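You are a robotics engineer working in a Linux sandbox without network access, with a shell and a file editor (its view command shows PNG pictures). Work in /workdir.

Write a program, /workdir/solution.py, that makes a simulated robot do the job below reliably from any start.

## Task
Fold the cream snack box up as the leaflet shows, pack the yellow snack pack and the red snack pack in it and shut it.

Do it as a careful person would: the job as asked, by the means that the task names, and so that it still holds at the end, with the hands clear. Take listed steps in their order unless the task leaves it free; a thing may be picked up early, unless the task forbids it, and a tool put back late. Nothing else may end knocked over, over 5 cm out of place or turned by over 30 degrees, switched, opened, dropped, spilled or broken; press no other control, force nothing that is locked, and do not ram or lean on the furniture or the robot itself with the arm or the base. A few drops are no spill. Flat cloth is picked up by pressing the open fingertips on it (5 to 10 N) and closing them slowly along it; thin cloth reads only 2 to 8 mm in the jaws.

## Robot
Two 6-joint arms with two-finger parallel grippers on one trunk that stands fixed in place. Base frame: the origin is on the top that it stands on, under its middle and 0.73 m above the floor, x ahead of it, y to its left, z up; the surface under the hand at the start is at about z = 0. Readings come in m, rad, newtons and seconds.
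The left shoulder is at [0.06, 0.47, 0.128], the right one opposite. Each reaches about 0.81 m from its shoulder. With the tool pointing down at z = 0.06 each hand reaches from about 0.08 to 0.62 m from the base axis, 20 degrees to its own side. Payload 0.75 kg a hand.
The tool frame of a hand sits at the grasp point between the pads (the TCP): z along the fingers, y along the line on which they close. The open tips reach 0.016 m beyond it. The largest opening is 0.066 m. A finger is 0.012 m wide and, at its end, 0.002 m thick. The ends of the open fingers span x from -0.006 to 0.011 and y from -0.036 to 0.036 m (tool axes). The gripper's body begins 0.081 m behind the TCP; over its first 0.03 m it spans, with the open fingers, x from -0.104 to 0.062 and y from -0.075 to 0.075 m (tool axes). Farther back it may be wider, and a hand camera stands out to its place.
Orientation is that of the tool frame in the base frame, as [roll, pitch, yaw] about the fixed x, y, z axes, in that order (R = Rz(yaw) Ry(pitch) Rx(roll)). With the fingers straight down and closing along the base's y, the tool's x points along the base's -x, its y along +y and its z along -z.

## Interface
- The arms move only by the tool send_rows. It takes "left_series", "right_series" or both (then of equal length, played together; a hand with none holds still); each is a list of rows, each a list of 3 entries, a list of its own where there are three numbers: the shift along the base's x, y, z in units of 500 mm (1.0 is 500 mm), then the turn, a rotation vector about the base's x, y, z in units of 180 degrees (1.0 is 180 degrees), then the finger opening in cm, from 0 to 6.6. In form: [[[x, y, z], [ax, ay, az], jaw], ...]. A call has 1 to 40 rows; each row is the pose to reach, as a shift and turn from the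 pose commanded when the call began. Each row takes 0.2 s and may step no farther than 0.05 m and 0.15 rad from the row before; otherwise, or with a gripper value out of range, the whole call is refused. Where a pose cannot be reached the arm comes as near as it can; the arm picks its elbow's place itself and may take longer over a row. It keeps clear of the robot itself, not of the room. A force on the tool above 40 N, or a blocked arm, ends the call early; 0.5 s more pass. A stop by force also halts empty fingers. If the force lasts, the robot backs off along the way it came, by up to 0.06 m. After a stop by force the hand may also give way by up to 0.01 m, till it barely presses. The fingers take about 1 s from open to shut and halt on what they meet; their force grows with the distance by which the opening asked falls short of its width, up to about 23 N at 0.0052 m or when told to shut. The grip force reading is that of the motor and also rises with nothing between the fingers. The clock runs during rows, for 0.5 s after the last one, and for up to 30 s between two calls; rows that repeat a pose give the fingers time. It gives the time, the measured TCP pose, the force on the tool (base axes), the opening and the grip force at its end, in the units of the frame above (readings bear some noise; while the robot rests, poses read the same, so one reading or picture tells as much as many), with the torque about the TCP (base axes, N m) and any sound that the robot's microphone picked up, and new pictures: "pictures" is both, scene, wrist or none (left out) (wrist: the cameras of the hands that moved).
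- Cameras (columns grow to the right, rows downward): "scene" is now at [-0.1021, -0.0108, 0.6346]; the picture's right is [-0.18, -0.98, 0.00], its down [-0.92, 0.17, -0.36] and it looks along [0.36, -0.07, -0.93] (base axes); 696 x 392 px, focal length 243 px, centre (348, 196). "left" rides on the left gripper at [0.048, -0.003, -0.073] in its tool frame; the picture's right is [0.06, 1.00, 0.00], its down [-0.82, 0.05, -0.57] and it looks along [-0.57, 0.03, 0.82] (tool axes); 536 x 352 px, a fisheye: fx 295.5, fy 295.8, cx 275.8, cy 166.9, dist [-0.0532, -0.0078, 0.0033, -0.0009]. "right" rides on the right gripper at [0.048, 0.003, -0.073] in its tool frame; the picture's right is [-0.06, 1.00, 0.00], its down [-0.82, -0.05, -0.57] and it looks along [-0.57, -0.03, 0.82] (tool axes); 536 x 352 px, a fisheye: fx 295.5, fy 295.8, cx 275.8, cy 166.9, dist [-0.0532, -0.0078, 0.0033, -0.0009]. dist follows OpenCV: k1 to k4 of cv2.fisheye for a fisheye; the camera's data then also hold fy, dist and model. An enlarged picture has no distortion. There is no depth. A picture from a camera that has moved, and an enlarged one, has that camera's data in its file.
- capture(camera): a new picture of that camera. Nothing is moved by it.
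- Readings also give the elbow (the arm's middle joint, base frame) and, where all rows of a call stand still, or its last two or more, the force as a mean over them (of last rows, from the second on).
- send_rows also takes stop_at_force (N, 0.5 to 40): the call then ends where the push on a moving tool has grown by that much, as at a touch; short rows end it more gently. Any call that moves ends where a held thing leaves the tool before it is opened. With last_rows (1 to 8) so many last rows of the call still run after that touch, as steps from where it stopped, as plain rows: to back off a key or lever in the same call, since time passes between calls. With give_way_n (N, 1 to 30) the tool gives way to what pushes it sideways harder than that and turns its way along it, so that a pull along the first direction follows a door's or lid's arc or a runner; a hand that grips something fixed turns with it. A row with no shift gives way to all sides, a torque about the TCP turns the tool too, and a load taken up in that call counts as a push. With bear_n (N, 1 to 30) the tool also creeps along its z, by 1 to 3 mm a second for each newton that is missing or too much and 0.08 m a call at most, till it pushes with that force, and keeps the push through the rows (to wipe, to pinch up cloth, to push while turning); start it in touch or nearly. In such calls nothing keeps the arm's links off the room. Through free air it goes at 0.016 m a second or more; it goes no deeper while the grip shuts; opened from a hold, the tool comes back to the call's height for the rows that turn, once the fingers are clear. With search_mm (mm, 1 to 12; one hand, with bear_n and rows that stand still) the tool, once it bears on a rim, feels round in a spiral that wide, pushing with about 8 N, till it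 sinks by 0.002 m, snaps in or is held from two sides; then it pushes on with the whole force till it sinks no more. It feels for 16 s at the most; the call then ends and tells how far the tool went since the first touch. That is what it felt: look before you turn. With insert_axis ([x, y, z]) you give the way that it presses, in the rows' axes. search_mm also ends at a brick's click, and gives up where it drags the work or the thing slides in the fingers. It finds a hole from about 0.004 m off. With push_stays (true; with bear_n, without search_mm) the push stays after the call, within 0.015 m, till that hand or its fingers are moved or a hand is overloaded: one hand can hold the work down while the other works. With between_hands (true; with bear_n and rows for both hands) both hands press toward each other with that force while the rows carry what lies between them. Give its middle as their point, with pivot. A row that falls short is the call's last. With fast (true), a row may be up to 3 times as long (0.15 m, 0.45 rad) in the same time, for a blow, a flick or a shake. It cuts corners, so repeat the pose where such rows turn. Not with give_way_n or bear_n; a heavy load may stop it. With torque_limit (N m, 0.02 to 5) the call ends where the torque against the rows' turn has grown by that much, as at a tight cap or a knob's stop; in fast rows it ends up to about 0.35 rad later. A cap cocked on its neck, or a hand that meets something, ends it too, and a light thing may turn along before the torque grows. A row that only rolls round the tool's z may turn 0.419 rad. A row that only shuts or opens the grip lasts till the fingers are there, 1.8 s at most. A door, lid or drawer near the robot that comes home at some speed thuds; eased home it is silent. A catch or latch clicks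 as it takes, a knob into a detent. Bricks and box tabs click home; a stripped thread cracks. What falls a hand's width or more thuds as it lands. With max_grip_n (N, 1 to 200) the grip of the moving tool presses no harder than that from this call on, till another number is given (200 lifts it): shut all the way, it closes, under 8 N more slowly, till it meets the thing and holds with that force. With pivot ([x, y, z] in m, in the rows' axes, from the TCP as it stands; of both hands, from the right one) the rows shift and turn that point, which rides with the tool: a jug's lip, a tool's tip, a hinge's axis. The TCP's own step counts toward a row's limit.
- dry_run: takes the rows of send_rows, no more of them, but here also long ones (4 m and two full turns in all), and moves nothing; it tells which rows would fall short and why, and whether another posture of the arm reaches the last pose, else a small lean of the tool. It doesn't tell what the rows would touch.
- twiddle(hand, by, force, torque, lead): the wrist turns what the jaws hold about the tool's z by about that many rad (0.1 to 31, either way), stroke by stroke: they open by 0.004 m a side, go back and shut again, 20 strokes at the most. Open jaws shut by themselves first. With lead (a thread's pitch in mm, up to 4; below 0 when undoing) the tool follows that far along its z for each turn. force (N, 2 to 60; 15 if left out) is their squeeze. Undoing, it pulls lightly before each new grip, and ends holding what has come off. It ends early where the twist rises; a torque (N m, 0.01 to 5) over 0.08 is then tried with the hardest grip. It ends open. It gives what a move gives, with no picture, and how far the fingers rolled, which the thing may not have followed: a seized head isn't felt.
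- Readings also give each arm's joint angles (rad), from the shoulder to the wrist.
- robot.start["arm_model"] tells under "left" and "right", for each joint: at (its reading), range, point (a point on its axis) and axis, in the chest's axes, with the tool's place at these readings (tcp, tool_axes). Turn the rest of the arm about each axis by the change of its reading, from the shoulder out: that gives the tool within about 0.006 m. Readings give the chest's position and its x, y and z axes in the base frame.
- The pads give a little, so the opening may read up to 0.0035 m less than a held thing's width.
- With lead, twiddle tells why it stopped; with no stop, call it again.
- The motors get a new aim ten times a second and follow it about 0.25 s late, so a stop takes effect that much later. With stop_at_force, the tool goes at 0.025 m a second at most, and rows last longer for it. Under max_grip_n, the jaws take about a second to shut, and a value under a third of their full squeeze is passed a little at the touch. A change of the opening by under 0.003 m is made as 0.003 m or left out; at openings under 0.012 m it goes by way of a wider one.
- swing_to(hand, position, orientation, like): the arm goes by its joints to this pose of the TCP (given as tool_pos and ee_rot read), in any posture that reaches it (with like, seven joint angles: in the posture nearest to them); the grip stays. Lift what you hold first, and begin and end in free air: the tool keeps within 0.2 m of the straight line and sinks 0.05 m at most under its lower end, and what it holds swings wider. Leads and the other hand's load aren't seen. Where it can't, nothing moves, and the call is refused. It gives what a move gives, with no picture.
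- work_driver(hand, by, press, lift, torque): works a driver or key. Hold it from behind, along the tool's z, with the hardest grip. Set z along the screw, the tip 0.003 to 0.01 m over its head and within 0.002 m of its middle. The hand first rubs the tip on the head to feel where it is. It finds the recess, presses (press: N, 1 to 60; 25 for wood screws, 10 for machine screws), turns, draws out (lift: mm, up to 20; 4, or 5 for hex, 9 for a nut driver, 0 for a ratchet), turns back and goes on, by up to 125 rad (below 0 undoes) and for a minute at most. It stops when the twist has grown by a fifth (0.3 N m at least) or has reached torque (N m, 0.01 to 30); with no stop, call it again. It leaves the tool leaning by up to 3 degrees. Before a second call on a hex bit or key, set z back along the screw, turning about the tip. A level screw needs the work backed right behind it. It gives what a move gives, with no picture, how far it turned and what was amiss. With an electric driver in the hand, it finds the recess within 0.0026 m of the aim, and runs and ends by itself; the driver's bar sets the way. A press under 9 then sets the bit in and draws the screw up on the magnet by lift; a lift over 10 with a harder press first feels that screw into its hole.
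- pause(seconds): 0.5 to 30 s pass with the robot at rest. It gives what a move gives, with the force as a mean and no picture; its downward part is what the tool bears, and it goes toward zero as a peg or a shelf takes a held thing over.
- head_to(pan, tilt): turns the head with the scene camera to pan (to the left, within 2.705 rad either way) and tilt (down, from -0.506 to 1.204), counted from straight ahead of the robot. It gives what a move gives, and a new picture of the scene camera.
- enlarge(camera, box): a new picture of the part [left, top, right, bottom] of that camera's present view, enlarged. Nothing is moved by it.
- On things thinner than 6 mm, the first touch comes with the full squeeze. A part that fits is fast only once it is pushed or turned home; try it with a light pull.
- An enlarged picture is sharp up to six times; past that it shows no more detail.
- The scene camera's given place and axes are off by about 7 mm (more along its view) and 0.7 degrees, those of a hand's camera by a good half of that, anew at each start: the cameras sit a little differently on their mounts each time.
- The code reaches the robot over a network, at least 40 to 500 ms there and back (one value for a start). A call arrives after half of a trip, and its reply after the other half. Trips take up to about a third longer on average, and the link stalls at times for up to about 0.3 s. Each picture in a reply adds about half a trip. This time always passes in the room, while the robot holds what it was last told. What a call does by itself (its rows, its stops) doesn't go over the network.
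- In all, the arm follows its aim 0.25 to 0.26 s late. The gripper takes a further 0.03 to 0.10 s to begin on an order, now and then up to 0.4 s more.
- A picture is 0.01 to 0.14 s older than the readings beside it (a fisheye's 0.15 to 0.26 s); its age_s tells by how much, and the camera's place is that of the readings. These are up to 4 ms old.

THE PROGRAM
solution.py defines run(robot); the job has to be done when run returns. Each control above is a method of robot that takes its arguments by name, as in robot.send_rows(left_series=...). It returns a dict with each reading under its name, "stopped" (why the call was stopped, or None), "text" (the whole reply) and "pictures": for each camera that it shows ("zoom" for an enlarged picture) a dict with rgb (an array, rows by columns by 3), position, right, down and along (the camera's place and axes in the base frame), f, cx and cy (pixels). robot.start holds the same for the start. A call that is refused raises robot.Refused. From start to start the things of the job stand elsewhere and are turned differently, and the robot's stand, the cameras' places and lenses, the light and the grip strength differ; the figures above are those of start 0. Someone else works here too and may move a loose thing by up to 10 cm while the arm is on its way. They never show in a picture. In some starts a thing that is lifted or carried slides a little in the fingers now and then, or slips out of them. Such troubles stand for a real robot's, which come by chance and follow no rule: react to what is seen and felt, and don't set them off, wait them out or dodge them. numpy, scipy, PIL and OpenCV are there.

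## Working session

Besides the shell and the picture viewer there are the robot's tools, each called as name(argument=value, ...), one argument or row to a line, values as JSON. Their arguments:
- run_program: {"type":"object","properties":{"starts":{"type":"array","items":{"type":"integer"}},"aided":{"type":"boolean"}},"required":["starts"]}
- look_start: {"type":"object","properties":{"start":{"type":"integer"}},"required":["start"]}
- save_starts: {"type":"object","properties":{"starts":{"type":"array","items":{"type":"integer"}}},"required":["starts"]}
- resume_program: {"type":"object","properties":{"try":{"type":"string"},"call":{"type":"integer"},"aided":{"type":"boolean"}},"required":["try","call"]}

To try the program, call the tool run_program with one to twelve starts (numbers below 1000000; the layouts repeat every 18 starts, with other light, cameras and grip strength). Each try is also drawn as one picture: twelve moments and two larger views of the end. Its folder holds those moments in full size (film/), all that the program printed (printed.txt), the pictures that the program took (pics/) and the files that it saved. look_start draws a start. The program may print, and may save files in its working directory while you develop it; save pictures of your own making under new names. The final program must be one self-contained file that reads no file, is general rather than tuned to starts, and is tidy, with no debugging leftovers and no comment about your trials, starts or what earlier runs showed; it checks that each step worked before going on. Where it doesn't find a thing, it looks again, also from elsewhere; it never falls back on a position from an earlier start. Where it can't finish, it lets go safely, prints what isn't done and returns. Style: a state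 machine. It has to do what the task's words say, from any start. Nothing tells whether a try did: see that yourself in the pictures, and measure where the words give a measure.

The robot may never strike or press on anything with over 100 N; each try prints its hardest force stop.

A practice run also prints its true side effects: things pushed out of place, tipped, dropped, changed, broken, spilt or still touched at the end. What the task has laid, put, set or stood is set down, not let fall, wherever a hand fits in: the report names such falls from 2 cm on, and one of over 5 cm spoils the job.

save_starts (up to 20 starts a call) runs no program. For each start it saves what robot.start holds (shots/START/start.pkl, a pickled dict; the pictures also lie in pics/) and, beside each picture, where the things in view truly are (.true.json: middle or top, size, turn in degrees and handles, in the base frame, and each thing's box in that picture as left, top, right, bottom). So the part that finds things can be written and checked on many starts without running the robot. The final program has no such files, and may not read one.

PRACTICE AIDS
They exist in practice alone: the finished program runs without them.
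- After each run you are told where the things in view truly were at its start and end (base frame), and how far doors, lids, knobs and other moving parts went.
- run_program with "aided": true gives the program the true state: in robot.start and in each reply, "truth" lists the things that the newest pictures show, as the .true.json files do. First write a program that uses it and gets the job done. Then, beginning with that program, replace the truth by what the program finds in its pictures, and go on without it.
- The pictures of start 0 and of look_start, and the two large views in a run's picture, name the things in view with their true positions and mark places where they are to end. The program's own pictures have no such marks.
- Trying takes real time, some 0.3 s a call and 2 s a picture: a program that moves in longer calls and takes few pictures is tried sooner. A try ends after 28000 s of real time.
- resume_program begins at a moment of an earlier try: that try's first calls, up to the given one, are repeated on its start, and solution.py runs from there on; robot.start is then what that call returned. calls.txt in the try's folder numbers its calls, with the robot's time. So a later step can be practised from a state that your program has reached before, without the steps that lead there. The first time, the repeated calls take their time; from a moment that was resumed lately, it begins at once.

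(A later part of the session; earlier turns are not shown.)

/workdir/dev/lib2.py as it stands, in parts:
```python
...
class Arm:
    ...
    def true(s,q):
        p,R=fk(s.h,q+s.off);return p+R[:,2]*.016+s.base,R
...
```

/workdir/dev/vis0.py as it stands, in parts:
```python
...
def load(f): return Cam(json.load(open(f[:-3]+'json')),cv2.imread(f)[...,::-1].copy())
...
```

```bash
cd /workdir; cat src/g_fold.py src/h_lid.py
```

```text
# ---------------------------------------------------------------- folding

HOOK, WIDE = .05, .064
FRONT = ['front wall', 'wall top', 'inner wall']


def grid(xs, ys, best, weight=.1):
    return [(x, y, weight * np.hypot(x - best[0], y - best[1]) / 50) for x in xs for y in ys]


def across(outward, leans, best, weight=.15):
    """A family of orientations with the jaws across a crease, cheapest at the best lean."""
    tools, ways = astride(outward, (-44, -32, -18, 0, 18, 32, 44), leans)
    return lambda arm: (tools, .2 * (ways[:, 1] / 45) ** 2 + weight * np.abs(ways[:, 2] - best) / 15)


class Folder(Hands):
    ROWS, PARTS = 8, 2

    def plan_lift(self, shares, angle, alongs, spots):
        """Plan to raise a flat row of panels by its free edge; `shares` tells how the creases part the bend."""
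        last = list(shares)[-1]
        states = [self.box.bent({name: share * t for name, share in shares.items()}) for t in (0, angle / 2, angle)]
        outward = states[0][last].out
        strokes = [(along, [(box[last].at(along, box[last].high[1], .004) + outward * (gap - HOOK / 2), box)
                            for box, gap in zip(states, (.008, 0, 0))], across(outward, (8, 14), 8), HOOK)
                   for along in alongs]
        return self.cast(strokes, self.family(list(shares)[0]), spots)

    @staticmethod
    def family(name):
        return [name] + [n for child in PANELS if PANELS[child][0] == name for n in Folder.family(child)]

    def lift(self, plan, shares, angle, push, tabs=0.):
        """Push a fingertip against the edge of flat card and raise it by friction."""
        _, along, pusher, R, holder, *_ = plan
        last = list(shares)[-1]

        def bent(t):
            return self.box.bent({name: share * t for name, share in shares.items()})[last]

        outward = bent(0).out
        tip = finger(R, HOOK, outward)
        first = behind_edge(bent(0), along, tip, outward, 0., tabs)
        start = (first + outward * 9 * MM) * [1, 1, 0]
        self.take_up(plan, start, HOOK)
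        rise = Z * self.press(pusher, start, 6, tip)
        edge = first * [1, 1, 0] + Z * sole(tip)
        self.rig.move({pusher: [Way(edge + outward * 5 * MM + rise, force=-outward * push / 3 - Z * 4),
                                Way(edge + rise, force=-outward * push * .8 - Z * 3),
                                Way(edge + rise, force=-outward * push - Z * 2)],
                       holder: [Way(force=holder.force + outward * push * t) for t in (.1, .3, .5)]}, step=None)
        self.note('pushed', pusher)
        for part in np.array_split(np.linspace(0, 1, self.ROWS + 1)[1:], self.PARTS):
            pusher.move([Way(behind_edge(bent(t * angle), along, tip, outward, 0., tabs) + edge - first + rise,
                             force=-outward * push) for t in part], step=None)
            self.note('lift%.1f' % (part[-1] * angle), pusher)
        here = pusher.pose()[0]
        self.rig.move({pusher: [Way(here, force=np.zeros(3)), Way(edge + outward * 12 * MM + Z * (here[2] - edge[2]) * .6)],
                       holder: [Way(force=-Z * HOLD_FORCE)]}, step=.01)
        self.leave(plan)

    def plan_ear(self, name, angle=155):
        now = self.box.angles[name]
        side, end, _ = name.split()
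        states = [self.box.bent({name: t}) for t in np.linspace(now, angle, 4)]
        strokes = []
        for facing in (8, 22):
            outward = unit(-self.box.bent({name: facing})[name].inner * [1, 1, 0])
            keys = [(box[name].at(0, .042, -gap) * [1, 1, 0] + Z * .018 - outward * WIDE / 2, box)
                    for box, gap in zip(states, (.014, .008, .014, .02))]
            strokes.append((outward, keys, across(outward, (0, 8, 16), 4), WIDE))
        y = 1 if end == 'front' else -1
        spots = grid([-SIDES[side] * x for x in (-20, 15, 50)], [y * v for v in (-40, 5, 50)], (0, 0), .05)
        return self.cast(strokes, [name, f'{side} side'], spots)

    def fold_ear(self, plan, name, angle):
        """Carry an ear round its upright crease, pushing low so that the side stays as it stands."""
        _, outward, pusher, R, *_ = plan
        now, tip = self.box.angles[name], finger(R, WIDE, outward)

        def way(t, force):
            panel = self.box.bent({name: t})[name]
            up = np.sign(panel.along[2])
            slant = R[:, 2] @ panel.out / -R[2, 2]
            p = behind_face(panel, -up * 13 * MM, np.clip(.042 + .014 * slant, .03, .05), tip)
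            return Way(p + Z * max(0, 11 * MM + sole(tip) - p[2]), force=panel.inner * force)

        start = way(now, 0).p - self.box[name].inner * 12 * MM
        self.take_up(plan, start, WIDE)
        pusher.go(start)
        for part in np.array_split(np.linspace(now, angle, 21), self.PARTS):
            pusher.move([way(t, np.interp(t - now, (0, 20, 150), (0, 1.5, 4))) for t in part], step=None)
            self.note('ear%d' % part[-1], pusher)
        self.rig.call('pause', seconds=5)
        self.note('held', pusher)
        pusher.move([way(t, 0) for t in np.linspace(angle, 60, 10)], step=None)
        self.leave(plan)

    def through(self, names, keys, step=5):
        """The box at short steps while the named creases go from their present angles through the keys."""
        keys = np.array([[self.box.angles[name] for name in names], *keys], float)
        rows = [np.linspace(a, b, int(np.abs(b - a).sum() / step) + 2)[1:] for a, b in zip(keys, keys[1:])]
        return [self.box.bent(dict(zip(names, row))) for row in np.vstack([keys[:1], *rows])]

    def plan_raise(self, names, keys, alongs, spots):
        last, states = names[-1], self.through(names, keys)
        outward = self.box.R @ np.r_[PANELS[last][2], 0]
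        picks = [states[i] for i in np.linspace(0, len(states) - 1, 4).astype(int)]
        strokes = [(along, [(box[last].at(along, box[last].high[1] - .01) + outward * (gap - HOOK / 2), box)
                            for box, gap in zip(picks, (.018, .008, .004, 0))], across(outward, (8, 16) if self.box.angles[names[0]] < 20 else (-4, 6, 16), 12), HOOK)
                   for along in alongs]
        return self.cast(strokes, self.family(names[0]), spots)

    def raise_up(self, plan, names, keys, pushes, hold, short=0., jam=0, step=5, edgewise=11):
        """Hook a finger under an edge that stands a little and carry it up and over."""
        _, along, pusher, R, holder, *_ = plan
        last, states = names[-1], self.through(names, keys, step)
        outward = self.box.R @ np.r_[PANELS[last][2], 0]
        tip = finger(R, HOOK, outward)
        edge = self.box[last]
        first = min(edge.at(0, edge.high[1] - short, -CARD / 2)[2], 16 * MM)
        now = sum(self.box.angles[name] for name in names)

        def way(box, load=1.):
            panel, t = box[last], sum(box.angles[name] for name in names)
            p = behind_edge(panel, along, tip, outward, np.interp(t, (45, 75), (first, 16 * MM)), short)
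            push = np.interp(t, *pushes)
            force = panel.inner * push * np.interp(t - now, (0, 20), (.25, 1)) - panel.out * np.interp(t, (40, 100), (edgewise, 0))
            return Way(p + rise, force=force * load)

        rise = np.zeros(3)
        start = way(self.box).p + outward * 10 * MM
        self.take_up(plan, start, HOOK)
        if first < 14 * MM:
            rise = Z * self.press(pusher, start * [1, 1, 0], 5, tip)
            pusher.go(way(self.box).p + outward * 3 * MM, force=-outward * 6 - Z * 4)
        else:
            pusher.go(start)
        self.note('hooked', pusher)
        for part in np.array_split(states, self.PARTS):
            pusher.move([way(box) for box in part], step=None)
            self.note('raise%s' % [int(part[-1].angles[n]) for n in names], pusher)
        if jam:
            goal = way(states[-1])
            pusher.go(force=goal.force * jam / pushes[1][-1])
            for _ in range(10):
                self.note('jam', pusher)
                if (pusher.pose()[0] - goal.p) @ unit(goal.force) > 2 * MM:
                    break
                self.rig.call('pause', seconds=.5)
            pusher.move([goal])
        self.rig.call('pause', seconds=hold)
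        self.note('held', pusher)
        back = [states[-1].bent({name: states[-1].angles[name] * t for name in names}) for t in np.linspace(1, .45, 10)]
        pusher.move([way(box, load) for box, load in zip(back, np.linspace(.6, 0, len(back)))], step=None)
        self.leave(plan)

    def rolled(self):
        """The box, and the lean of the jaws, while the front is rolled over."""
        states = self.through(FRONT, [(91, 20, 18), (90, 75, 20), (90, 90, 30), (90, 90, 62)], 8)
        bends = [sum(box.angles[name] for name in FRONT) for box in states]
        return states, bends, [turn(self.box.R @ X, lean) for lean in np.interp(bends, (185, 212, 240), (18, 0, -17))]

    def plan_roll(self):
        states, _, leans = self.rolled()
        outward = -self.box.R @ Y
        keys = [(states[i]['inner wall'].at(0, .032, -.004) + lean @ outward * half, states[i], lean)
                for i, half in zip(np.linspace(0, len(states) - 1, 4).astype(int), (.04, .028, .022, .016)) for lean in [leans[i]]]
        return self.cast([(None, keys, across(outward, (0,), 0), .04)], FRONT + ['left front ear', 'right front ear'],
                         grid((-40, 0, 40), (20, 55), (0, 40)))

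    def roll(self, plan):
        """Push the inner wall over with one finger, catch the front wall with the other, and pinch them together."""
        _, _, pusher, upright, *_ = plan
        outward, ways = -self.box.R @ Y, []
        for box, bend, lean in zip(*self.rolled()):
            R, inner, width, reach = lean @ upright, box['inner wall'], .056, np.interp(bend, (190, 240), (.035, .041))
            for _ in range(3 if bend > 170 else 0):
                p = behind_face(inner, 0, reach, finger(R, width, -outward))
                width -= short_of(box['front wall'], p, finger(R, width, outward))
            width = min(.056, width + np.interp(bend, (170, 200), (.016, 0)))
            force = inner.inner * np.interp(bend, (90, 140, 185, 205), (1, 6, 7, 0)) - Z * np.interp(bend, (185, 205), (0, 8))
            ways.append(Way(behind_face(inner, 0, reach, finger(R, width, -outward)), R, width, force))
        start = ways[0].p + outward * 12 * MM
        self.take_up(plan[:3] + (ways[0].R,) + plan[4:], start, .056)
        pusher.go(start)
        pusher.move(ways, step=None)
        self.note('roll', pusher)
        pusher.settle()
        pusher.bias = np.zeros(6)
        pusher.go(pusher.pose()[0], force=-Z * 3)
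        self.note('eased', pusher)
        pusher.go(width=0.)
        self.rig.call('pause', seconds=1)
        self.note('pinch', pusher)
        clicks = self.rig.clicks
        for lean in 10, 15:
            if self.rig.clicks == clicks:
                pusher.go(pusher.pose()[0] + outward * 2 * MM, upright, force=-Z * 3)
                pusher.go(pusher.pose()[0], turn(self.box.R @ X, -lean) @ upright, force=-Z * 10)
                self.note('rocked', pusher)
        pusher.go(force=np.zeros(3), width=.03)
        self.leave(plan)

    def plan_drag(self, goal):
        """Plan to slide the box with a fingertip on each of two panels that lie flat."""
        states = [self.box, self.between(goal, .5), goal]
        flat = {name for name in PANELS if self.box.corners([name])[:, 2].max() < 6 * MM}
        spots = [(x, y) for name, ys in (('inner wall', [-168]), ('floor', [-45, 45]), ('lid', [170, 230]))
                 if name in flat for y in ys for x in (-50, 50)]
        choices = {}
        for arm, spot in itertools.product(self.rig.arms, spots):
            tools, ways = leaning(arm, self.box.at(*spot), rolls=(-80, -40, 0, 40, 80))
            choices[arm, spot] = Choice(arm, [(box.at(*spot, 3), box) for box in states], tools, 0., self.solids, list(flat),
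                                        .15 * (ways[:, 0] / 45) ** 2 + .03 * np.abs(ways[:, 2]) / 90, keep=10)
        best = (np.inf,)
        for a, b in itertools.permutations(spots, 2):
            left, right = choices[self.rig.left, a], choices[self.rig.right, b]
            cost, i, j = pair(left, right, together=True)
            cost += .1 * (150 / np.hypot(*np.subtract(a, b))) ** 2
            if cost < best[0]:
                best = cost, {self.rig.left: (a, left.tools[i]), self.rig.right: (b, right.tools[j])}
        return best

    def between(self, goal, t):
        centre = self.box.centre + (goal.centre - self.box.centre) * t
        return self.box.placed(*centre[:2], self.box.yaw + wrap(goal.yaw - self.box.yaw) * t)

    def drag(self, goal):
        _, grips = self.plan_drag(goal)
        for arm, (spot, R) in grips.items():
            self.hover(arm, self.box.at(*spot, 3), R)
        self.confirm()
        for arm, (spot, R) in grips.items():
            self.press(arm, self.box.at(*spot, 3), 7)
        ways = {}
        n = int(max(np.linalg.norm(goal.at(*spot) - self.box.at(*spot)) for spot, _ in grips.values()) / .008) + 2
        for arm, (spot, _) in grips.items():
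            shifts = [self.between(goal, t).at(*spot) - self.box.at(*spot) for t in np.linspace(0, 1, n + 1)]
            ways[arm] = [Way(arm.p + b, force=arm.force + unit(b - a + Z * 1e-9) * 4) for a, b in zip(shifts, shifts[1:])]
        self.rig.move(ways, step=None)
        self.box = goal
        self.rig.move({arm: [Way(arm.pose()[0], force=-Z * 5), Way(force=np.zeros(3)), Way(arm.pose()[0] + Z * HOVER)]
                       for arm in grips})
        for arm in grips:
            self.park(arm)


# ---------------------------------------------------------------- the lid's wings and flap

LID = ['back wall', 'lid', 'lid flap', 'left lid wing', 'right lid wing']

# The stages of a crimp: the flap's angle, the slant of the jaws to the lid, how far in the rear finger
# bears (mm), how far it leans the lid, and the push along the lid (N).
CRIMP = ((0, 48, 20, 0, 0), (0, 48, 23, 5, 0), (0, 48, 34, 5, 1), (80, 52, 43, 5, 3), (90, 55, 50, 5, 5), (100, 55, 59, 5, 6),
         (112, 61, 58, 5, 3), (130, 71, 57, 5, 2), (150, 81, 55, 5, 2), (168, 86, 53, 5, 1))


def endwise(outward, normal, end, tilts, best):
    """A family of orientations with the jaws on either face, pointing at a crease or tilted towards its end."""
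    ways = np.array(list(itertools.product((1, -1), tilts)), float)
    tools = np.array([frame(-outward * np.cos(t) - end * np.sin(t), normal * flip)
                      for flip, t in zip(ways[:, 0], np.radians(ways[:, 1]))])
    return lambda arm: (tools, .15 * np.abs(np.abs(ways[:, 1]) - best) / 15)


class Lidder(Folder):
    def reaches(self, name):
        """Ways to take a flap of the lid: from which end, at which tilts, and where along its crease."""
        along = self.box[name].along
        if name == 'lid flap':
            return [(along, (-36, -18, 0, 18, 36), 0.)]
        return [(self.box['lid'].out, (35, 50, 62, 74), np.sign(along @ self.box['lid'].out) * .04)]

    def swung(self, name, angle):
        """The box with a flap at this angle, and the turn that takes the flap there."""
        back = (angle - self.box.angles[name]) * .16 * (name == 'lid flap')
        box = self.box.bent({name: angle, 'back wall': self.box.angles['back wall'] - back})
        return box, box[name].axes @ self.box[name].axes.T

    def plan_twist(self, name, angle):
        panel = self.box[name]
        states = [self.swung(name, t) for t in np.linspace(self.box.angles[name], angle, 4)]
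        strokes = [(along, [(panel.at(along, .055) + end * .02, self.box, np.eye(3))]
                    + [(box[name].at(along, .016), box, R) for box, R in states],
                    endwise(panel.out, panel.inner, end, tilts, 0), .02) for end, tilts, along in self.reaches(name)]
        return self.cast(strokes, ['lid', name], grid((-50, 0, 50), (-50, 0, 40), (0, 0), .05))

    def twist(self, plan, name, angle):
        """Take a flap between the fingers and turn it about its crease."""
        _, along, pusher, R, *_ = plan

        def way(t, width, back=0.):
            box, rotation = self.swung(name, t)
            return Way(box[name].at(along, .014) - rotation @ R[:, 2] * back, rotation @ R, width)

        now = self.box.angles[name]
        self.take_up(plan, way(now, 0, .06).p, .04)
        pusher.move([way(now, .04, .06), way(now, .04), way(now, .006)])
        self.note('taken', pusher)
        for part in np.array_split(np.linspace(now, angle, 25), self.PARTS):
            pusher.move([way(t, .006) for t in part], step=None)
            self.note('twist%d' % part[-1], pusher)
        self.rig.call('pause', seconds=4)
        rest = .6 * (angle - 20)
        pusher.go(width=.016)
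        pusher.move([way(t, .016) for t in np.linspace(angle, rest, 8)] + [way(rest, .03), way(rest, .03, .06)])
        self.leave(plan)

    def crimping(self, name, along):
        """For each stage of a crimp: the box, the hand's point, the turn of its jaws, their opening and its push."""
        stages = []
        for angle, slant, reach, lean, push in CRIMP:
            slant -= np.clip(64 - self.box.angles[name], 0, 10) * (angle < 90)
            box = self.box.bent({'back wall': self.box.angles['back wall'] + lean, 'lid': self.box.angles['lid'] + lean / 2})
            flat, bent = box.bent({name: 0})[name], box.bent({name: angle or self.box.angles[name]})
            rotation = turn(flat.along, slant) @ box.move('lid')[0] @ self.box.move('lid')[0].T
            line, behind = turn(flat.along, slant) @ flat.out, flat.at(along, -reach * MM, -CARD / 2)
            width = OPEN if angle <= 100 else (bent[name].at(along, flat.high[1], -CARD / 2) - behind) @ line
            stages.append((bent, behind + line * width / 2, rotation, width, -flat.out * push))
        flat = self.box.bent({name: 0})[name]
        box, p, rotation, *rest = stages[0]
        return flat, [(box, p - rotation @ flat.inner * .035, rotation, *rest)] + stages

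    def plan_crimp(self, name):
        strokes = []
        end = self.box[name].along if name == 'lid flap' else self.box['lid'].out
        sign = np.sign(self.box[name].along @ end)
        for along in (0., -.04, .04) if name == 'lid flap' else (0., sign * .025):
            flat, stages = self.crimping(name, along)
            tilts = (-40, -20, 0, 20, 40) if name == 'lid flap' else (0, 20, 35, 50, 60)
            keys = [(p, box, rotation) for box, p, rotation, *_ in (stages[i] for i in (0, 3, 6, 8))]
            strokes.append((along, keys, endwise(-flat.inner, flat.out, end, tilts, 0 if name == 'lid flap' else 30), OPEN))
        return self.cast(strokes, ['lid', name], grid((-50, 0, 50), (-30, 20, 55), (0, 55), .2))

    def crimp(self, plan, name, narrowest):
        """With one finger behind the lid, wedge a standing flap over with the other; then roll on and pinch."""
        _, along, pusher, R, holder, *_ = plan
        flat, stages = self.crimping(name, along)
        ways = [Way(p, rotation @ R, width if width == OPEN else max(width - 7 * MM, narrowest), force) for _, p, rotation, width, force in stages]
        start = ways.pop(0).p
        self.take_up(plan[:3] + (ways[0].R,) + plan[4:], start, OPEN)
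        pusher.go(start)
        for way, stage in zip(ways, CRIMP):
            self.rig.move({pusher: [way], holder: [Way(force=-Z * 25 - way.force * [1, 1, 0] * .8)]}, step=.004)
            self.note('crimp%s w%d' % (stage, way.width * 1e3), pusher)
        self.rig.call('pause', seconds=4)
        self.note('held', pusher)
        self.rig.move({pusher: [Way(force=np.zeros(3))], holder: [Way(force=-Z * HOLD_FORCE)]})
        pusher.move([Way(ways[5].p, ways[5].R, OPEN), Way(ways[0].p, ways[0].R), Way(start)], step=.01)
        self.leave(plan)

    def carry(self, goal):
        """Slide the box by one of its walls."""
        states = [self.between(goal, t) for t in (0, .5, 1)]
        best = (np.inf,)
        for arm, name, along in itertools.product(self.rig.arms, ('front wall', 'left side', 'right side'), (0, -.05, .05)):
            tools, cost = across(-self.box[name].inner, (-10, 0, 10), 0)(arm)
            inset = .0034 * (name == 'front wall')
            choice = Choice(arm, [(box[name].at(along, .03, inset), box, box.R @ self.box.R.T) for box in states],
                            tools, .03, self.solids, FRONT + [name], cost + 2 * abs(along), keep=1)
            if choice.cost[0] < best[0]:
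                best = choice.cost[0], arm, name, (along, .03, inset), choice.tools[0]
        _, arm, name, grip, R = best
        self.hover(arm, self.box[name].at(*grip), R, .04)
        self.confirm()
        arm.go(self.box[name].at(*grip))
        arm.settle()
        arm.go(width=0.)
        arm.move([Way(box[name].at(*grip), box.R @ self.box.R.T @ R) for box in (self.between(goal, t) for t in np.linspace(0, 1, 16))])
        arm.settle()
        arm.go(width=.03)
        self.box = goal
        self.lift_off(arm)
        self.park(arm)
```

```bash
cd /workdir; cat src/i_shut.py dev/hook.py dev/e38.py dev/off.py mk.sh lg.sh; cat dev/vis0.py dev/t6.py
```

```text
# ---------------------------------------------------------------- shutting

TUCK_WIDTH = .043


class Shutter(Lidder):
    def lowering(self):
        """The lid's way down as far as its flap is clear of the front: the box, the fingertip's point, the hand's lean."""
        states = self.through(['back wall', 'lid'], [(66, 30), (84, 39), (90, 46), (90, 56)], 6)
        leans = np.interp([box.angles['back wall'] + box.angles['lid'] for box in states], (60, 135), (56, 40))
        return [(box, turn(self.box.R @ X, -lean)) for box, lean in zip(states, leans)]

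    def clear_behind(self, box, p, gap):
        back = self.box.R @ Y
        return p + back * (((box.corners(LID) - p) @ back).max() + gap)

    def tucking(self):
        """The box, the hand's point, the turn of the jaws, their opening and their push, astride the flap's crease."""
        stages, now, across = [], self.box.angles['lid flap'], self.box.R @ X
        for lid, flap, push in ((56, now, 0), (62, now + 4, 0), (68, 85, 3), (70, 106, 6), (81, 106, 6)):
            box = self.box.bent({'back wall': 90, 'lid': lid, 'lid flap': flap})
            low, top = box['lid flap'].at(0, .025, -CARD / 2), box['lid']
            out, inner = (low - top.at(0, 0, -CARD / 2)) @ top.axes[:, 1:]
            out -= np.sqrt((TUCK_WIDTH - 1.5 * MM) ** 2 - inner ** 2)
            high = top.at(0, out, -CARD / 2)
            line = (high - low) @ self.box.R
            stages.append((box, (low + high) / 2, turn(across, np.degrees(np.arctan2(line[2], line[1]))), TUCK_WIDTH,
                           box['lid flap'].inner * push - Z * min(push, 1.5)))
        for lid, press in (82, 2), (90, 5):
            box, lean = self.box.bent({'back wall': 90, 'lid': lid, 'lid flap': 90}), turn(across, 10)
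            stages.append((box, box['lid'].at(0, out + .002, -CARD / 2) - lean @ self.box.R @ Y * .032, lean, .064, -Z * press))
        return stages

    def plan_shut(self):
        lowering, tucking, best = self.lowering(), self.tucking(), (np.inf,)
        pokers = np.array([turn(self.box.R @ Y, tilt) @ turn(Z, roll) @ frame(-Z, Y) for tilt in (0, -20, 20) for roll in range(0, 360, 30)])
        picks = [lowering[i] for i in np.linspace(0, len(lowering) - 1, 4).astype(int)]
        keys = [(behind_face(box['lid'], 0, .085, finger(lean @ pokers[0])) - box['lid'].inner * .004, box, lean) for box, lean in picks]
        keys[0] = (self.clear_behind(self.box, keys[0][0], .022), *keys[0][1:])
        keys.append((self.box.at(0, 96, 30), tucking[4][0], picks[-1][1]))
        early = [box for box, _ in lowering if box.angles['lid'] <= 46][::-4]
        for pusher in self.rig.arms:
            holder = self.rig.other(pusher)
            push = Choice(pusher, keys, pokers, 0., self.solids, ['lid', 'lid flap', 'back wall'], np.repeat([0, .1, .1], 12))
            tools, cost = across(self.box.R @ Y, (0,), 0)(holder)
            tuck = Choice(holder, [(p + Z * .004, box, lean) for box, p, lean, *_ in tucking[:5:2]], tools, TUCK_WIDTH, self.solids,
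                          ['lid', 'lid flap'] + FRONT, 3 * cost)
            cost, k, i = pair(Part(tuck, slice(1)), Part(push, slice(3, 4)))
            for side in SIDES:
                name, p = f'{side} side', self.box.at(94 * SIDES[side], -38, 30)
                hold = Choice(holder, [(p, box) for box in early], astride(-self.box[name].inner, (-44, -32, 32, 44), (0,))[0], .01,
                              self.solids, [name, 'floor', f'{side} front ear'] + FRONT)
                more, _, j = pair(Part(push, slice(3), i), hold)
                if cost + more < best[0]:
                    best = cost + more, tuck.tools[k], pusher, push.tools[i], holder, p, hold.tools[j]
        return best

    def shut(self, plan):
        _, astraddle, pusher, R, holder, spot, holding = plan
        lowering = self.lowering()
        ways = [Way(behind_face(box['lid'], 0, .085, finger(lean @ R)), lean @ R, 0., box['lid'].inner * 3) for box, lean in lowering]
        start = self.clear_behind(self.box, ways[0].p, .022)
        self.hover(holder, spot, holding, .03)
        self.hover(pusher, start, ways[0].R)
        holder.go(spot)
        holder.settle()
        holder.go(width=0.)
        holder.go(force=-Z * 8)
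        pusher.go(start)
        n = sum(box.angles['lid'] <= 46 for box, _ in lowering)
        for part in np.array_split(np.arange(n), 4):
            pusher.move([ways[i] for i in part], step=None)
            self.note('lower', pusher)
        holder.move([Way(force=np.zeros(3)), Way(width=.02), Way(spot - holding[:, 2] * .07)])
        self.note('let go', pusher)
        pusher.move(ways[n:], step=None)
        self.note('lowered', pusher)
        self.box = lowering[-1][0]
        self.relocate()
        tucking = self.tucking()
        stages = [Way(p, lean @ astraddle, width, force) for _, p, lean, width, force in tucking]
        self.hover(holder, stages[0].p, stages[0].R, TUCK_WIDTH, .04)
        holder.move(stages[:2], step=.01)
        self.note('astride', holder)
        behind = behind_face(tucking[0][0]['back wall'], 0, .03, finger(pusher.R))
        back = self.box.R @ Y
        pusher.move([Way(pusher.p + Z * .012, force=np.zeros(3)), Way(behind + back * .02 + Z * .06), Way(behind + back * .012), Way(behind)])
        self.note('backed', pusher)
        for i, way in enumerate(stages[2:]):
            self.rig.move({holder: [way], pusher: [Way(force=-back * max(way.force @ back - 1.5, 0))]}, step=.005)
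            self.note('tuck', holder)
            if i in (1, 2):
                pusher.settle()
                holder.settle()
                self.note('   settled', holder)
                self.note('   stop', pusher)
        pusher.go(pusher.p + back * .015)
        self.note('unbacked', holder)
        self.leave(plan)

    def press_shut(self):
        p = self.box.at(0, -58, 54)
        choices = [Choice(arm, [(p + Z * .025, self.box)], tools, 0., self.solids, ['lid', 'lid flap'], (ways[:, 0] / 45) ** 2, keep=1)
                   for arm in self.rig.arms for tools, ways in [leaning(arm, p)]]
        choice = min(choices, key=lambda c: c.cost[0])
        arm = choice.arm
        self.hover(arm, p, choice.tools[0])
        arm.move([Way(p + Z * .03), Way(p + Z * sole(finger(arm.R)), force=-Z * 5)], step=.006)
        self.note('pressed', arm)
        self.lift_off(arm)
        self.park(arm)


# ---- dev hook (truth)
import time as _t
np.set_printoptions(precision=1,suppress=True,linewidth=200)
LOG=open('log.txt','w')
def log(*a): print(*a,file=LOG,flush=True)
SG={'left':np.array([-1,1,1,-1,1,-1]),'right':np.ones(6)}
OFF={'left':np.radians([.62,.48,.05,-3.68,.9,.85]),'right':np.radians([-.7,-.12,.18,1.72,-3.01,-1.4])}
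BASE={'left':np.array([-.2,-5.6,-2.3])/1000,'right':np.array([-10.6,.8,.5])/1000}
SHORT={'left side':'LS','right side':'RS','left front ear':'LF','right front ear':'RF','left back ear':'LB','right back ear':'RB','front wall':'F','wall top':'T','inner wall':'I','back wall':'B','lid':'L','lid flap':'P','left lid wing':'LW','right lid wing':'RW'}
def tent(c,yaw):
    R=about(2,yaw);c=np.array([c[0],c[1],.1325])
    return [(c+R@Y*s*.0483,R@turn(X,s*20),np.array([.21,.003,.141])) for s in (1,-1)]
class Dev(Shutter):
    ZY=0;HIDE=();n=0;T={};A={}
    def start(s,resumed=False):
        call=s.rig.call
        def counted(name,**k):
            s.n+=1;r=call(name,**k)
            if r.get('stopped'): log('!!',s.n,r['stopped'])
            for l in r['text'].split('\n'):
                if 'click' in l or 'out of reach' in l or 'thud' in l or 'short' in l: log('TEXT',s.n,l[:200])
            return r
        s.rig.call=counted
        for a in s.rig.arms: a.offset=OFF[a.side]*SG[a.side];a.shift=BASE[a.side];a.forget()
        s.truth(s.rig.robot.start)
        if not resumed: s.truth(s.rig.call('head_to',pan=0,tilt=1.2))
        s.look()
        for a in s.rig.arms: s.park(a)
        s.look()
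    def truth(s,r):
        seen={}
        for x in r.get('truth',[]):
            s.T[x['name']]=x
            if 'now' in x: s.A[x['name'][16:]]=seen[x['name'][16:]]=x['now']
        return s.state(seen)
    def state(s,seen=None):
        b=s.T.get('cream snack box');seen=s.A if seen is None else seen
        return ' '.join(('%s%.0f' if abs(seen[k])>10 else '%s%.1f')%(SHORT[k],seen[k]) for k in SHORT if abs(seen.get(k,0))>.3 and SHORT[k] not in s.HIDE)+(' @%d,%d,%d %d/%d'%(*np.array(b['centre'])*1000,b['yaw'],b['tilt']) if b else '')
    def look(s):
        r=s.rig.call('capture',camera='scene');s.cam=r['pictures']['scene'];s.truth(r);b=s.T['cream snack box'];B=Box(*b['centre'][:2],np.radians(b['yaw']))
        t=s.state()
        s.box=Box(*b['centre'][:2],np.radians(b['yaw']),dict(s.A));log(s.n,'LOOK',t)
        l=s.T.get('box leaflet');s.solids=tent(l['centre'],np.radians(l['yaw'])) if l else []
        for k in('small board','red snack pack','yellow snack pack'):
            if k in s.T: t=s.T[k];s.solids.append((np.array(t['centre']),about(2,np.radians(t['yaw'])),np.array(t['size'])/2))
    def confirm(s): pass
    def relocate(s):
        s.zoom();b=s.T['cream snack box'];s.box=s.box.placed(*b['centre'][:2],np.radians(b['yaw']))
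    def leave(s,plan):
        for arm in plan[2],plan[4]: s.lift_off(arm)
        log('left',s.zoom())
        for arm in plan[2],plan[4]: s.park(arm)
    def preset(s,**k): s.A.update({n:k[v] for n,v in SHORT.items() if v in k})
    def zoom(s,p=None,half=110):
        c=s.rig.call('capture',camera='scene')['pictures']['scene'] if not hasattr(s,'cam') else s.cam;s.cam=c
        d=(s.box.at(0,s.ZY,s.ZY*.6) if p is None else p)-c['position'];u=np.array([c['cx'],c['cy']])+c['f']*np.array([d@c['right'],d@c['down']])/(d@c['along'])
        h=np.array([half,half*.563]);u=np.clip(u,h,[696,392]-h)
        return s.truth(s.rig.call('enlarge',camera='scene',box=[int(v) for v in (*(u-h),*(u+h))]))
    def note(s,tag,a):
        p=a.pose()[0];R=s.box.R.T
        log(s.n,tag,a.side[0],R@(p-s.box.centre)*1e3,'e',R@(p-a.p)*1e3,'F',R@-a.felt(),'w%.0f g%.0f'%(a.opening()*1e3,s.rig.reply[a.side+'_gripper_force']),s.zoom())
    def tell(s,plan):
        c,label,p,R,h,spot,Rh=plan;label=label if np.ndim(label)<2 else (s.box.R.T@label[:,2]).round(2)*10;B=s.box.R.T
        log('PLAN %.2f'%c,label,p.side,'z',(B@R[:,2]).round(2)*10,'x',(B@R[:,0]).round(2)*10,'hold',B@(spot-s.box.centre)*1e3,'z',(B@Rh[:,2]).round(2)*10);return plan
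def run(robot):
    f=Dev(Rig(robot));f.preset(LS=90,RS=90,LF=90,RF=90,LB=88,RB=86,F=90,T=80,I=99,B=26,L=21,RW=102,LW=94,P=66);f.start(True)
    f.HIDE='LF RF F T I LS RS LW RW'.split();f.ZY=20
    f.shut(f.tell(f.plan_shut()));f.look()
    if f.box.angles['lid']>72: f.press_shut();f.look();f.rig.call('pause',seconds=30);f.look()
import pickle,types
exec(open('solution.py').read().split('def run(robot)')[0].replace("open('log.txt','w')","__import__('sys').stdout"))
def make(n=6):
    r=types.SimpleNamespace(start=pickle.load(open(f'shots/{n}/start.pkl','rb')));f=Dev(Rig(r));return f
TRAY=dict(zip(['left side','right side','left front ear','right front ear','left back ear','right back ear','front wall','wall top','inner wall'],[90,90,90,90,88,88,90,80,100]))
#!/bin/bash
cd /workdir; cat src/[a-y]_*.py dev/hook.py dev/$1.py > solution.py
#!/bin/bash
cd /workdir; R=${R:-$(ls -d runs/* | sort -V | tail -1)}; sed -E 's/ +/ /g; s/\[ /[/g; s/ \]/]/g' $R/log.txt | cut -c1-${W:-200} | tail -${N:-70}; tail -${P:-6} $R/printed.txt | cut -c1-200
import numpy as np, cv2, json, pickle, glob
from scipy.spatial.transform import Rotation as Rot
np.set_printoptions(precision=4,suppress=True,linewidth=200)
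# half outline (x>0), mm
OUT=[(0,-191.8),(33.5,-191.8),(35.5,-194.8),(68.5,-194.8),(70.5,-191.8),(88.2,-191.8),(91.1,-144.4),(91.1,-137.2),(95.4,-137.2),(95.4,-91.6),(94,-86.6),(94,-83.3),(97,-83.3),(97,-141.8),(133,-141.8),(143,-123),(143,-83.3),(145,-83.3),(145,83.3),(143,83.3),(143,121),(133,141.5),(97,141.5),(97,83.3),(94,83.3),(94,137.6),(89.5,137.6),(89.5,144),(98,145.5),(106,150.5),(115,159.5),(124,173),(132.4,191),(132.4,278),(89.5,294),(89.5,300.8),(84.5,300.8),(73,343.3),(0,343.3)]
SLOT=[(33.5,-81.5),(33.5,-76.8),(70.1,-76.8),(70.1,-81.5),(33.5,-81.5)]
def samples(step=4):
    P=[];T=[];I=[]
    for sg in (1,-1):
        k=0
        for poly in (OUT,SLOT):
            for a,b in zip(poly[:-1],poly[1:]):
                a=np.array(a,float);b=np.array(b,float);L=np.linalg.norm(b-a);k+=1
                if L<4: continue
                n=max(1,int(L/step));t=(b-a)/L
                for s in (np.arange(n)+.5)/n:
                    p=a+(b-a)*s;P.append([p[0]*sg,p[1],3]);T.append([t[1]*sg,-t[0],0]);I.append(k-1)
    return np.array(P)/1000,np.array(T),np.array(I)
class Cam:
    def __init__(s,d,rgb=None):
        s.p=np.array(d['position'],float);R=np.array([d['right'],d['down'],d['along']],float).T
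        u,_,v=np.linalg.svd(R);s.R=u@v
        s.f=d['f'];s.fy=d.get('fy',d['f']);s.c=np.array([d['cx'],d['cy']]);s.k=d.get('dist') if d.get('model')=='fisheye' else None
        s.rgb=d['rgb'] if rgb is None else rgb
    def proj(s,P,p=None,R=None):
        d=(P-(s.p if p is None else p))@(s.R if R is None else R)
        if s.k is None: return d[...,:2]/np.maximum(d[...,2:],1e-3)*[s.f,s.fy]+s.c-.5
        r=np.hypot(d[...,0],d[...,1])+1e-12;t=np.minimum(np.arctan2(r,d[...,2]),1.5);k=s.k;t2=t*t
        td=t*(1+t2*(k[0]+t2*(k[1]+t2*(k[2]+t2*k[3]))))
        return d[...,:2]*(td/r)[...,None]*[s.f,s.fy]+s.c-.5
def load(f): return Cam(json.load(open(f[:-3]+'json')),cv2.imread(f)[...,::-1].copy())
def feature(rgb):
    a=rgb.astype('f');return cv2.GaussianBlur(a[...,0]*1.0-a[...,2]*.75,(0,0),.6), cv2.GaussianBlur(a.mean(2),(0,0),.6)
def edges(c,F,P,N,rng,mask=None):
    u=c.proj(P);T=np.cross([0,0,1],N);t=c.proj(P+T*1e-3)-u;n=np.stack([t[:,1],-t[:,0]],1);n/=np.linalg.norm(n,axis=1)[:,None]+1e-9
    n*=np.sign(((c.proj(P+N*1e-3)-u)*n).sum(1))[:,None]
    s=np.arange(-rng-2,rng+2.01,.5);q=(u[:,None]+n[:,None]*s[None,:,None]).astype('f')
    v=cv2.remap(F[0],q[...,0],q[...,1],cv2.INTER_LINEAR,borderValue=np.nan)
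    g=(v[:,:-2]-v[:,2:]);lev=np.maximum(v[:,:-2],15)
    g=np.nan_to_num(g)[:,2:-2];s=s[3:-3]
    if mask is not None:
        g=g*(cv2.remap(mask,q[:,3:-3,0],q[:,3:-3,1],cv2.INTER_NEAREST)>0)
    j=np.argmax(g*(1-.5*np.abs(s)/rng),1);i=np.arange(len(j));jj=np.clip(j,1,len(s)-2)
    for _ in range(2): jj=np.clip(jj+np.argmax(np.stack([g[i,jj-1],g[i,jj],g[i,jj+1]]),0)-1,1,len(s)-2)
    a,b,d=g[i,jj-1],g[i,jj],g[i,jj+1]
    off=s[jj]+.5*np.clip(.5*(a-d)/(a-2*b+d-1e-9),-1,1)
    ok=(b>5)&(b>=a)&(b>=d)&(a>0)&(d>0)
    return u+n*off[:,None],n,ok
def fit(cams,P,N,rngs=(25,15,8,4,3,2),masks=None):
    Fs=[feature(c.rgb) for c in cams]
    for rng in rngs:
        obs=[edges(c,F,P,N,rng,None if masks is None else masks[i]) for i,(c,F) in enumerate(zip(cams,Fs))]
        def res(x):
            Q=Rot.from_rotvec(x[3:]).as_matrix()
            return np.concatenate([((c.proj(P[ok],c.p+x[:3],Q@c.R)-u[ok])*n[ok]).sum(1) for c,(u,n,ok) in zip(cams,obs)])
        x=np.zeros(6);r0=res(x);J=np.stack([(res(x+e*1e-5)-r0)/1e-5 for e in np.eye(6)],1)
        for sc in np.geomspace(rng*.7,max(.4,rng*.1),6):
            r=r0+J@x;w=1/(1+(r/sc)**2)**2
            H=J.T@(J*w[:,None])/sc**2+np.diag([1/.02**2]*3+[1/.1**2]*3);x=-np.linalg.solve(H,J.T@(w*r0)/sc**2)
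        for c in cams: c.p=c.p+x[:3];c.R=Rot.from_rotvec(x[3:]).as_matrix()@c.R
    r=r0+J@x
    return obs,r,np.linalg.inv(H)
def place(P,N,c0,yaw):
    R=Rot.from_euler('z',yaw,degrees=True).as_matrix();return P@R.T+[c0[0],c0[1],0],N@R.T
src=open('t3.py').read().split('np.set_printoptions(precision=2)')[0];exec(src)
np.set_printoptions(precision=2)
def fk2(h,q,l):
    q=np.array(q)*SG[h]
    A=Rz(q[0])@Ry(q[1]);e=SH[h]+A@(np.array([.05955,0,.3])+l[:3]);B=A@Ry(q[2]);w=e+B@(np.array([0,0,.3])+l[3:6])
    R=B@Rz(q[3])@Ry(q[4])@Rz(q[5]);return w+R@[0,0,.2],R
for st in (6,24):
  F=pickle.load(open(f'fit{st}.pkl','rb'))
  for h in SH:
    D=[d for d in F if d['h']==h and d['q']>.88]
    for d in D:
        p=np.array(d['r'][h+'_tool_pos']);R=Rot.from_euler('xyz',d['r'][h+'_ee_rot']).as_matrix()
        d['qq']=ik(h,p,R);d['g']=grav(h,d['qq']);d['cp']=R.T@(d['p0']-p);d['cR']=R.T@d['R0']
    def res(x,mode,raw=False):
        o=[]
        for d in D:
            q=d['qq']+x[:6]
            if mode in(2,5): q=q+x[18:24]*d['g']
            if mode in(4,5): q=q+x[30:36]*(d['qq']-[1,0,1.5,0,1.2,0])
            p,R=fk2(h,q,x[24:30]*(mode in(3,5)))
            cp=p+R@(d['cp']+x[6:9]);cR=R@Rot.from_rotvec(x[9:12]).as_matrix()@d['cR']
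            Q=Rot.from_rotvec(x[15:18]*(mode>0)).as_matrix();cp=SH[h]+Q@(cp-SH[h])+x[12:15];cR=Q@cR
            e=np.r_[cp-d['p'],Rot.from_matrix(cR@d['R'].T).as_rotvec()]
            o.append(np.r_[e[:3]*1e3,np.degrees(e[3:])] if raw else np.r_[e[:3]/.0005,e[3:]/.003])
        return np.array(o) if raw else np.r_[np.concatenate(o),x/np.r_[[.05]*6,[.004]*3,[.01]*3,[.01]*3,[.02]*3,[.02]*6,[.005]*6,[.03]*6]]
    for mode in (0,1,2,3,4):
        x=least_squares(res,np.zeros(36),args=(mode,)).x
        print(st,h,mode,'rms',np.sqrt((res(x,mode,True)**2).mean(0)),'off',np.degrees(x[:6]),'cam',x[6:9]*1e3,'base',x[12:15]*1e3,np.degrees(x[15:18]) if mode else '',[0,0,np.degrees(x[18:24]),x[24:30]*1e3,x[30:36]*100,0][mode])
```

```bash
cd /workdir; R=runs/070_start6 ./lg.sh; ls runs/070_start6 runs/070_start6/pics | head -60; cat last.sh sheet.py
```

```text
1 LOOK LS90 RS90 LF90 RF90 LB88 RB86 F90 T80 I99 B26 L21 P66 LW94 RW102 @209,-61,2 -170/0
6 LOOK LS90 RS90 LF90 RF90 LB88 RB86 F90 T80 I99 B26 L21 P66 LW94 RW102 @209,-61,2 -170/0
PLAN 1.79 [3.1 0. -9.5] right z [0. 0. -10.] x [3.4 -9.4 0.] hold [-94. -38. 30.] z [-0. 6.9 -7.2]
16 lower r [1.1 158.3 113.6] e [1.1 -2.4 0.1] F [-0.3 -0.7 1.6] w0 g18 LB88 RB87 B44 L21 P66 @207,-52,2 -174/0
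18 lower r [0.5 102.3 134.7] e [0.5 -1.3 1.5] F [-2.1 -2.4 0.3] w0 g18 LB88 RB88 B65 L28 P66 @207,-52,2 -173/0
20 lower r [1.4 58. 130.] e [1.4 -0.9 1.3] F [-1.2 -1.8 0.1] w0 g18 LB89 RB89 B80 L33 P66 @208,-52,2 -173/0
22 lower r [-0.6 26.8 113.9] e [-0.6 0. 1.] F [-1.4 -2.6 0.1] w0 g18 LB90 RB90 B90 L40 P66 @208,-52,2 -173/0
24 let go r [-0.4 25.7 113.9] e [-0.4 -1.1 0.9] F [-0.7 -1.3 -1.] w0 g18 LB90 RB90 B90 L38 P66 @205,-45,2 -171/0
26 lowered r [-1.3 15.9 104.1] e [-1.3 -1.4 2.3] F [-1.4 -1. -1.2] w0 g18 LB90 RB90 B90 L45 P66 @205,-43,2 -171/0
32 astride l [1.1 -53.9 119.8] e [1.1 1.8 1.5] F [-0.4 -3.3 -0.4] w43 g0 LB90 RB90 B90 L60 P69 @204,-44,2 -171/0
34 backed r [-1.7 95.4 32.5] e [-1.7 1.9 1.1] F [-1.9 -2.6 -0.8] w0 g18 LB90 RB90 B90 L59 P71 @204,-43,2 -171/0
36 tuck l [0.8 -55.2 100.1] e [0.8 2. -0.1] F [1. -1.7 -1.2] w44 g0 LB90 RB90 B90 L65 P90 @204,-41,2 -171/0
37 stop r [-3.1 93. 33.8] e [-3.1 -0.5 2.4] F [-1.9 -3.7 -0.3] w0 g18 LB90 RB90 B90 L65 P90 @204,-41,2 -171/0
39 tuck l [0.6 -49.5 96.] e [0.6 3.7 3.2] F [0.4 0.5 -1.7] w44 g0 LB90 RB90 B90 L66 P105 @204,-40,2 -171/0
40 stop r [-3.5 92.4 34.5] e [-3.5 -1.1 3.1] F [-2.3 -4.4 -1.6] w0 g18 LB90 RB90 B90 L66 P105 @204,-40,2 -171/0
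42 tuck l [-1. -43.5 94.7] e [-1. 5.1 5.7] F [-0.3 7.3 -0.4] w44 g1 LB90 RB90 B90 L66 P122 @205,-38,2 -172/0
43 stop r [-2.1 89.8 35.1] e [-2.1 -3.8 3.7] F [-1.5 -5.6 -1.3] w0 g18 LB90 RB90 B90 L66 P122 @205,-38,2 -172/0
45 tuck l [0.4 -42.9 85.3] e [0.4 8.3 8.4] F [-0.6 -0.5 -1.] w43 g1 LB90 RB90 B90 L67 P126 @204,-36,2 -172/0
46 stop r [-1. 87.6 36.] e [-1. -5.9 4.7] F [-0.7 -1.8 0.6] w0 g18 LB90 RB90 B90 L67 P126 @204,-36,2 -172/0
48 tuck l [1.2 -44.2 72.2] e [1.2 8.8 9.9] F [0.3 -1.1 -1.3] w44 g1 LB90 RB90 B90 L73 P128 @204,-35,2 -172/0
49 stop r [-1.2 87.5 36.1] e [-1.2 -6. 4.8] F [-0.8 -3.8 -0.6] w0 g18 LB90 RB90 B90 L73 P128 @204,-35,2 -172/0
51 eased l [0.4 -58.8 64.6] e [0.4 2.2 2.3] F [0.9 -3.6 -1.1] w43 g3 LB90 RB90 B90 L77 P126 @202,-24,2 -172/0
53 off l [-12.2 -80.1 94.8] e [0.2 1.6 0.5] F [1.3 -2.5 -0.5] w42 g0 LB89 RB90 B88 L69 P92 @208,-17,2 -173/0
left LB89 RB87 B47 L40 P72 @209,-12,2 -173/0
64 LOOK LB89 RB87 B47 L40 P72 @209,-12,2 -173/0
runs/070_start6:
calls.txt
film
film.png
log.txt
pics
printed.txt
solution.py

runs/070_start6/pics:
879_scene.json
879_scene.png
880_scene.json
880_scene.png
885_scene.json
885_scene.png
896_zoom.json
896_zoom.png
898_zoom.json
898_zoom.png
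900_zoom.json
900_zoom.png
902_zoom.json
902_zoom.png
904_zoom.json
904_zoom.png
906_zoom.json
906_zoom.png
907_zoom.json
907_zoom.png
912_zoom.json
912_zoom.png
914_zoom.json
914_zoom.png
916_zoom.json
916_zoom.png
917_zoom.json
917_zoom.png
919_zoom.json
919_zoom.png
920_zoom.json
920_zoom.png
922_zoom.json
922_zoom.png
923_zoom.json
923_zoom.png
925_zoom.json
925_zoom.png
926_zoom.json
926_zoom.png
928_zoom.json
928_zoom.png
929_zoom.json
929_zoom.png
931_zoom.json
931_zoom.png
933_zoom.json
933_zoom.png
937_zoom.json
937_zoom.png
#!/bin/bash
# usage: last.sh cols scale [glob]
cd /workdir; R=$(ls -d runs/* | sort -V | tail -1); cut -c1-${W:-220} $R/log.txt | tail -${N:-60}; rm -f pics/a.png; python3 sheet.py pics/a.png ${1:-4} ${2:-.6} $(ls $R/pics/${3:-*zoom.png} | tail -${M:-24})
import sys
from PIL import Image
out,cols=sys.argv[1],int(sys.argv[2])
sc=float(sys.argv[3])
ims=[Image.open(f).convert('RGB') for f in sys.argv[4:]]
ims=[i.resize((int(i.width*sc),int(i.height*sc)),Image.LANCZOS) for i in ims]
import os
if os.environ.get('ROT'): ims=[i.rotate(int(os.environ['ROT']),expand=True) for i in ims]
w=max(i.width for i in ims);h=max(i.height for i in ims)
W=Image.new('RGB',(w*cols,h*((len(ims)+cols-1)//cols)))
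for j,i in enumerate(ims): W.paste(i,((j%cols)*w,(j//cols)*h))
W.save(out)
```

View /workdir/pics/leaf.png

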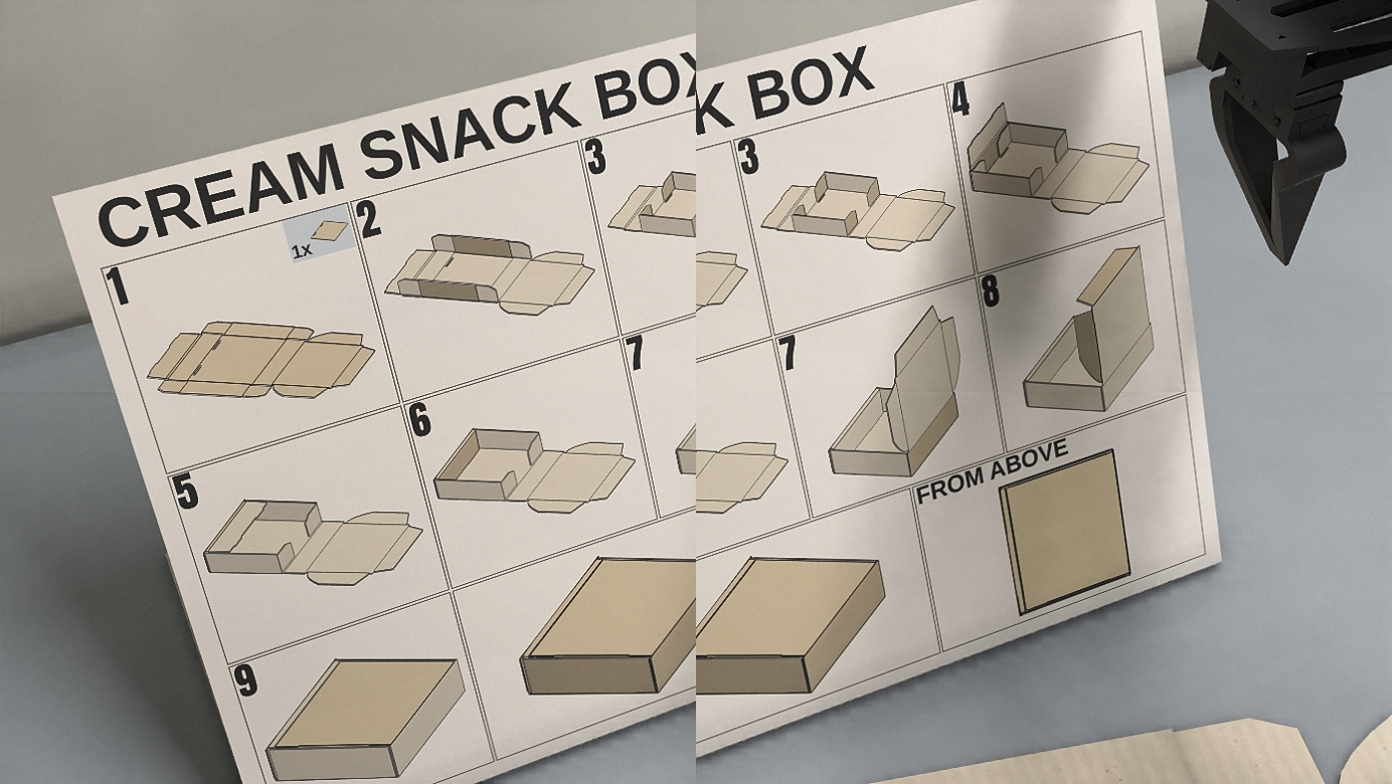

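```bash
cd /workdir; ls shots/6 shots/6/pics; python3 -c "
import json,glob
for n in range(18):
  T={}
  for f in glob.glob(f'shots/{n}/pics/*.true.json'):
    d=json.load(open(f));d=d if isinstance(d,list) else d.get('things',d)
    for t in d: T[t['name']]=t
  print(n,*[(k[:3],[round(v*1000) for v in T[k]['centre']],round(T[k]['yaw'])) for k in ('small board','red snack pack','yellow snack pack') if k in T], [k for k in T if 'snack' not in k and k not in('small board','box leaflet')])
print(T['red snack pack'])
"; cat dev/e36.py
```

```text
shots/6:
pics
start.pkl

shots/6/pics:
000_left.json
000_left.png
000_left.true.json
000_right.json
000_right.png
000_right.true.json
000_scene.json
000_scene.png
000_scene.true.json
0 ('sma', [244, 175, 5], -48) ('red', [275, 140, 20], -46) ('yel', [212, 210, 20], -50) []
1 ('sma', [161, 266, 5], 109) ('red', [145, 310, 20], 111) ('yel', [176, 221, 20], 107) []
2 ('sma', [243, 143, 5], 81) ('red', [250, 190, 20], 83) ('yel', [235, 97, 20], 79) []
3 ('sma', [118, 218, 5], 173) ('red', [71, 224, 20], 175) ('yel', [164, 213, 20], 171) []
4 ('red', [60, 202, 20], -59) ('yel', [14, 284, 20], -63) []
5 ('sma', [168, -189, 5], -148) ('red', [128, -214, 20], -146) ('yel', [207, -164, 20], -150) []
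6 ('sma', [162, 180, 5], -92) ('red', [160, 133, 20], -90) ('yel', [164, 227, 20], -94) []
7 ('sma', [165, 221, 5], 177) ('red', [118, 223, 20], 179) ('yel', [212, 219, 20], 175) []
8 ('sma', [156, -211, 5], 21) ('red', [200, -194, 20], 23) ('yel', [112, -227, 20], 19) []
9 ('sma', [206, 171, 5], -15) ('red', [252, 159, 20], -13) ('yel', [161, 184, 20], -17) []
10 ('red', [136, 214, 20], 28) ('yel', [51, 173, 20], 24) []
11 ('sma', [192, 164, 5], -91) ('red', [191, 117, 20], -89) ('yel', [193, 211, 20], -93) []
12 ('red', [89, 155, 20], -34) ('yel', [13, 210, 20], -38) []
13 ('red', [211, 211, 20], 58) ('yel', [159, 133, 20], 54) []
14 ('sma', [165, -252, 5], -80) ('red', [174, -298, 20], -78) ('yel', [157, -205, 20], -82) []
15 ('red', [256, 62, 20], -54) ('yel', [204, 141, 20], -58) []
16 ('red', [222, 120, 20], -33) ('yel', [146, 174, 20], -37) []
17 ('red', [281, 81, 20], -31) ('yel', [202, 132, 20], -35) []
{'name': 'red snack pack', 'centre': [0.281, 0.081, 0.02], 'size': [0.054, 0.122, 0.022], 'yaw': -31.0, 'tilt': 0, 'foot_top_z': [0.009, 0.031], 'box': [-15, -65, 68, 43]}
def run(robot):
    f=Dev(Rig(robot));f.preset(LS=90,RS=90,LF=90,RF=90,LB=88,RB=86,F=90,T=80,I=99,B=42,L=21,RW=102,LW=94);f.start(True)
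    f.HIDE='LB RB LF RF LS RS F T I'.split();f.PARTS=3;f.ZY=130
    name='lid flap';f.twist(f.tell(f.plan_twist(name,128)),name,128);f.look()
    f.crimp(f.tell(f.plan_crimp(name)),name,.007);f.look()
```

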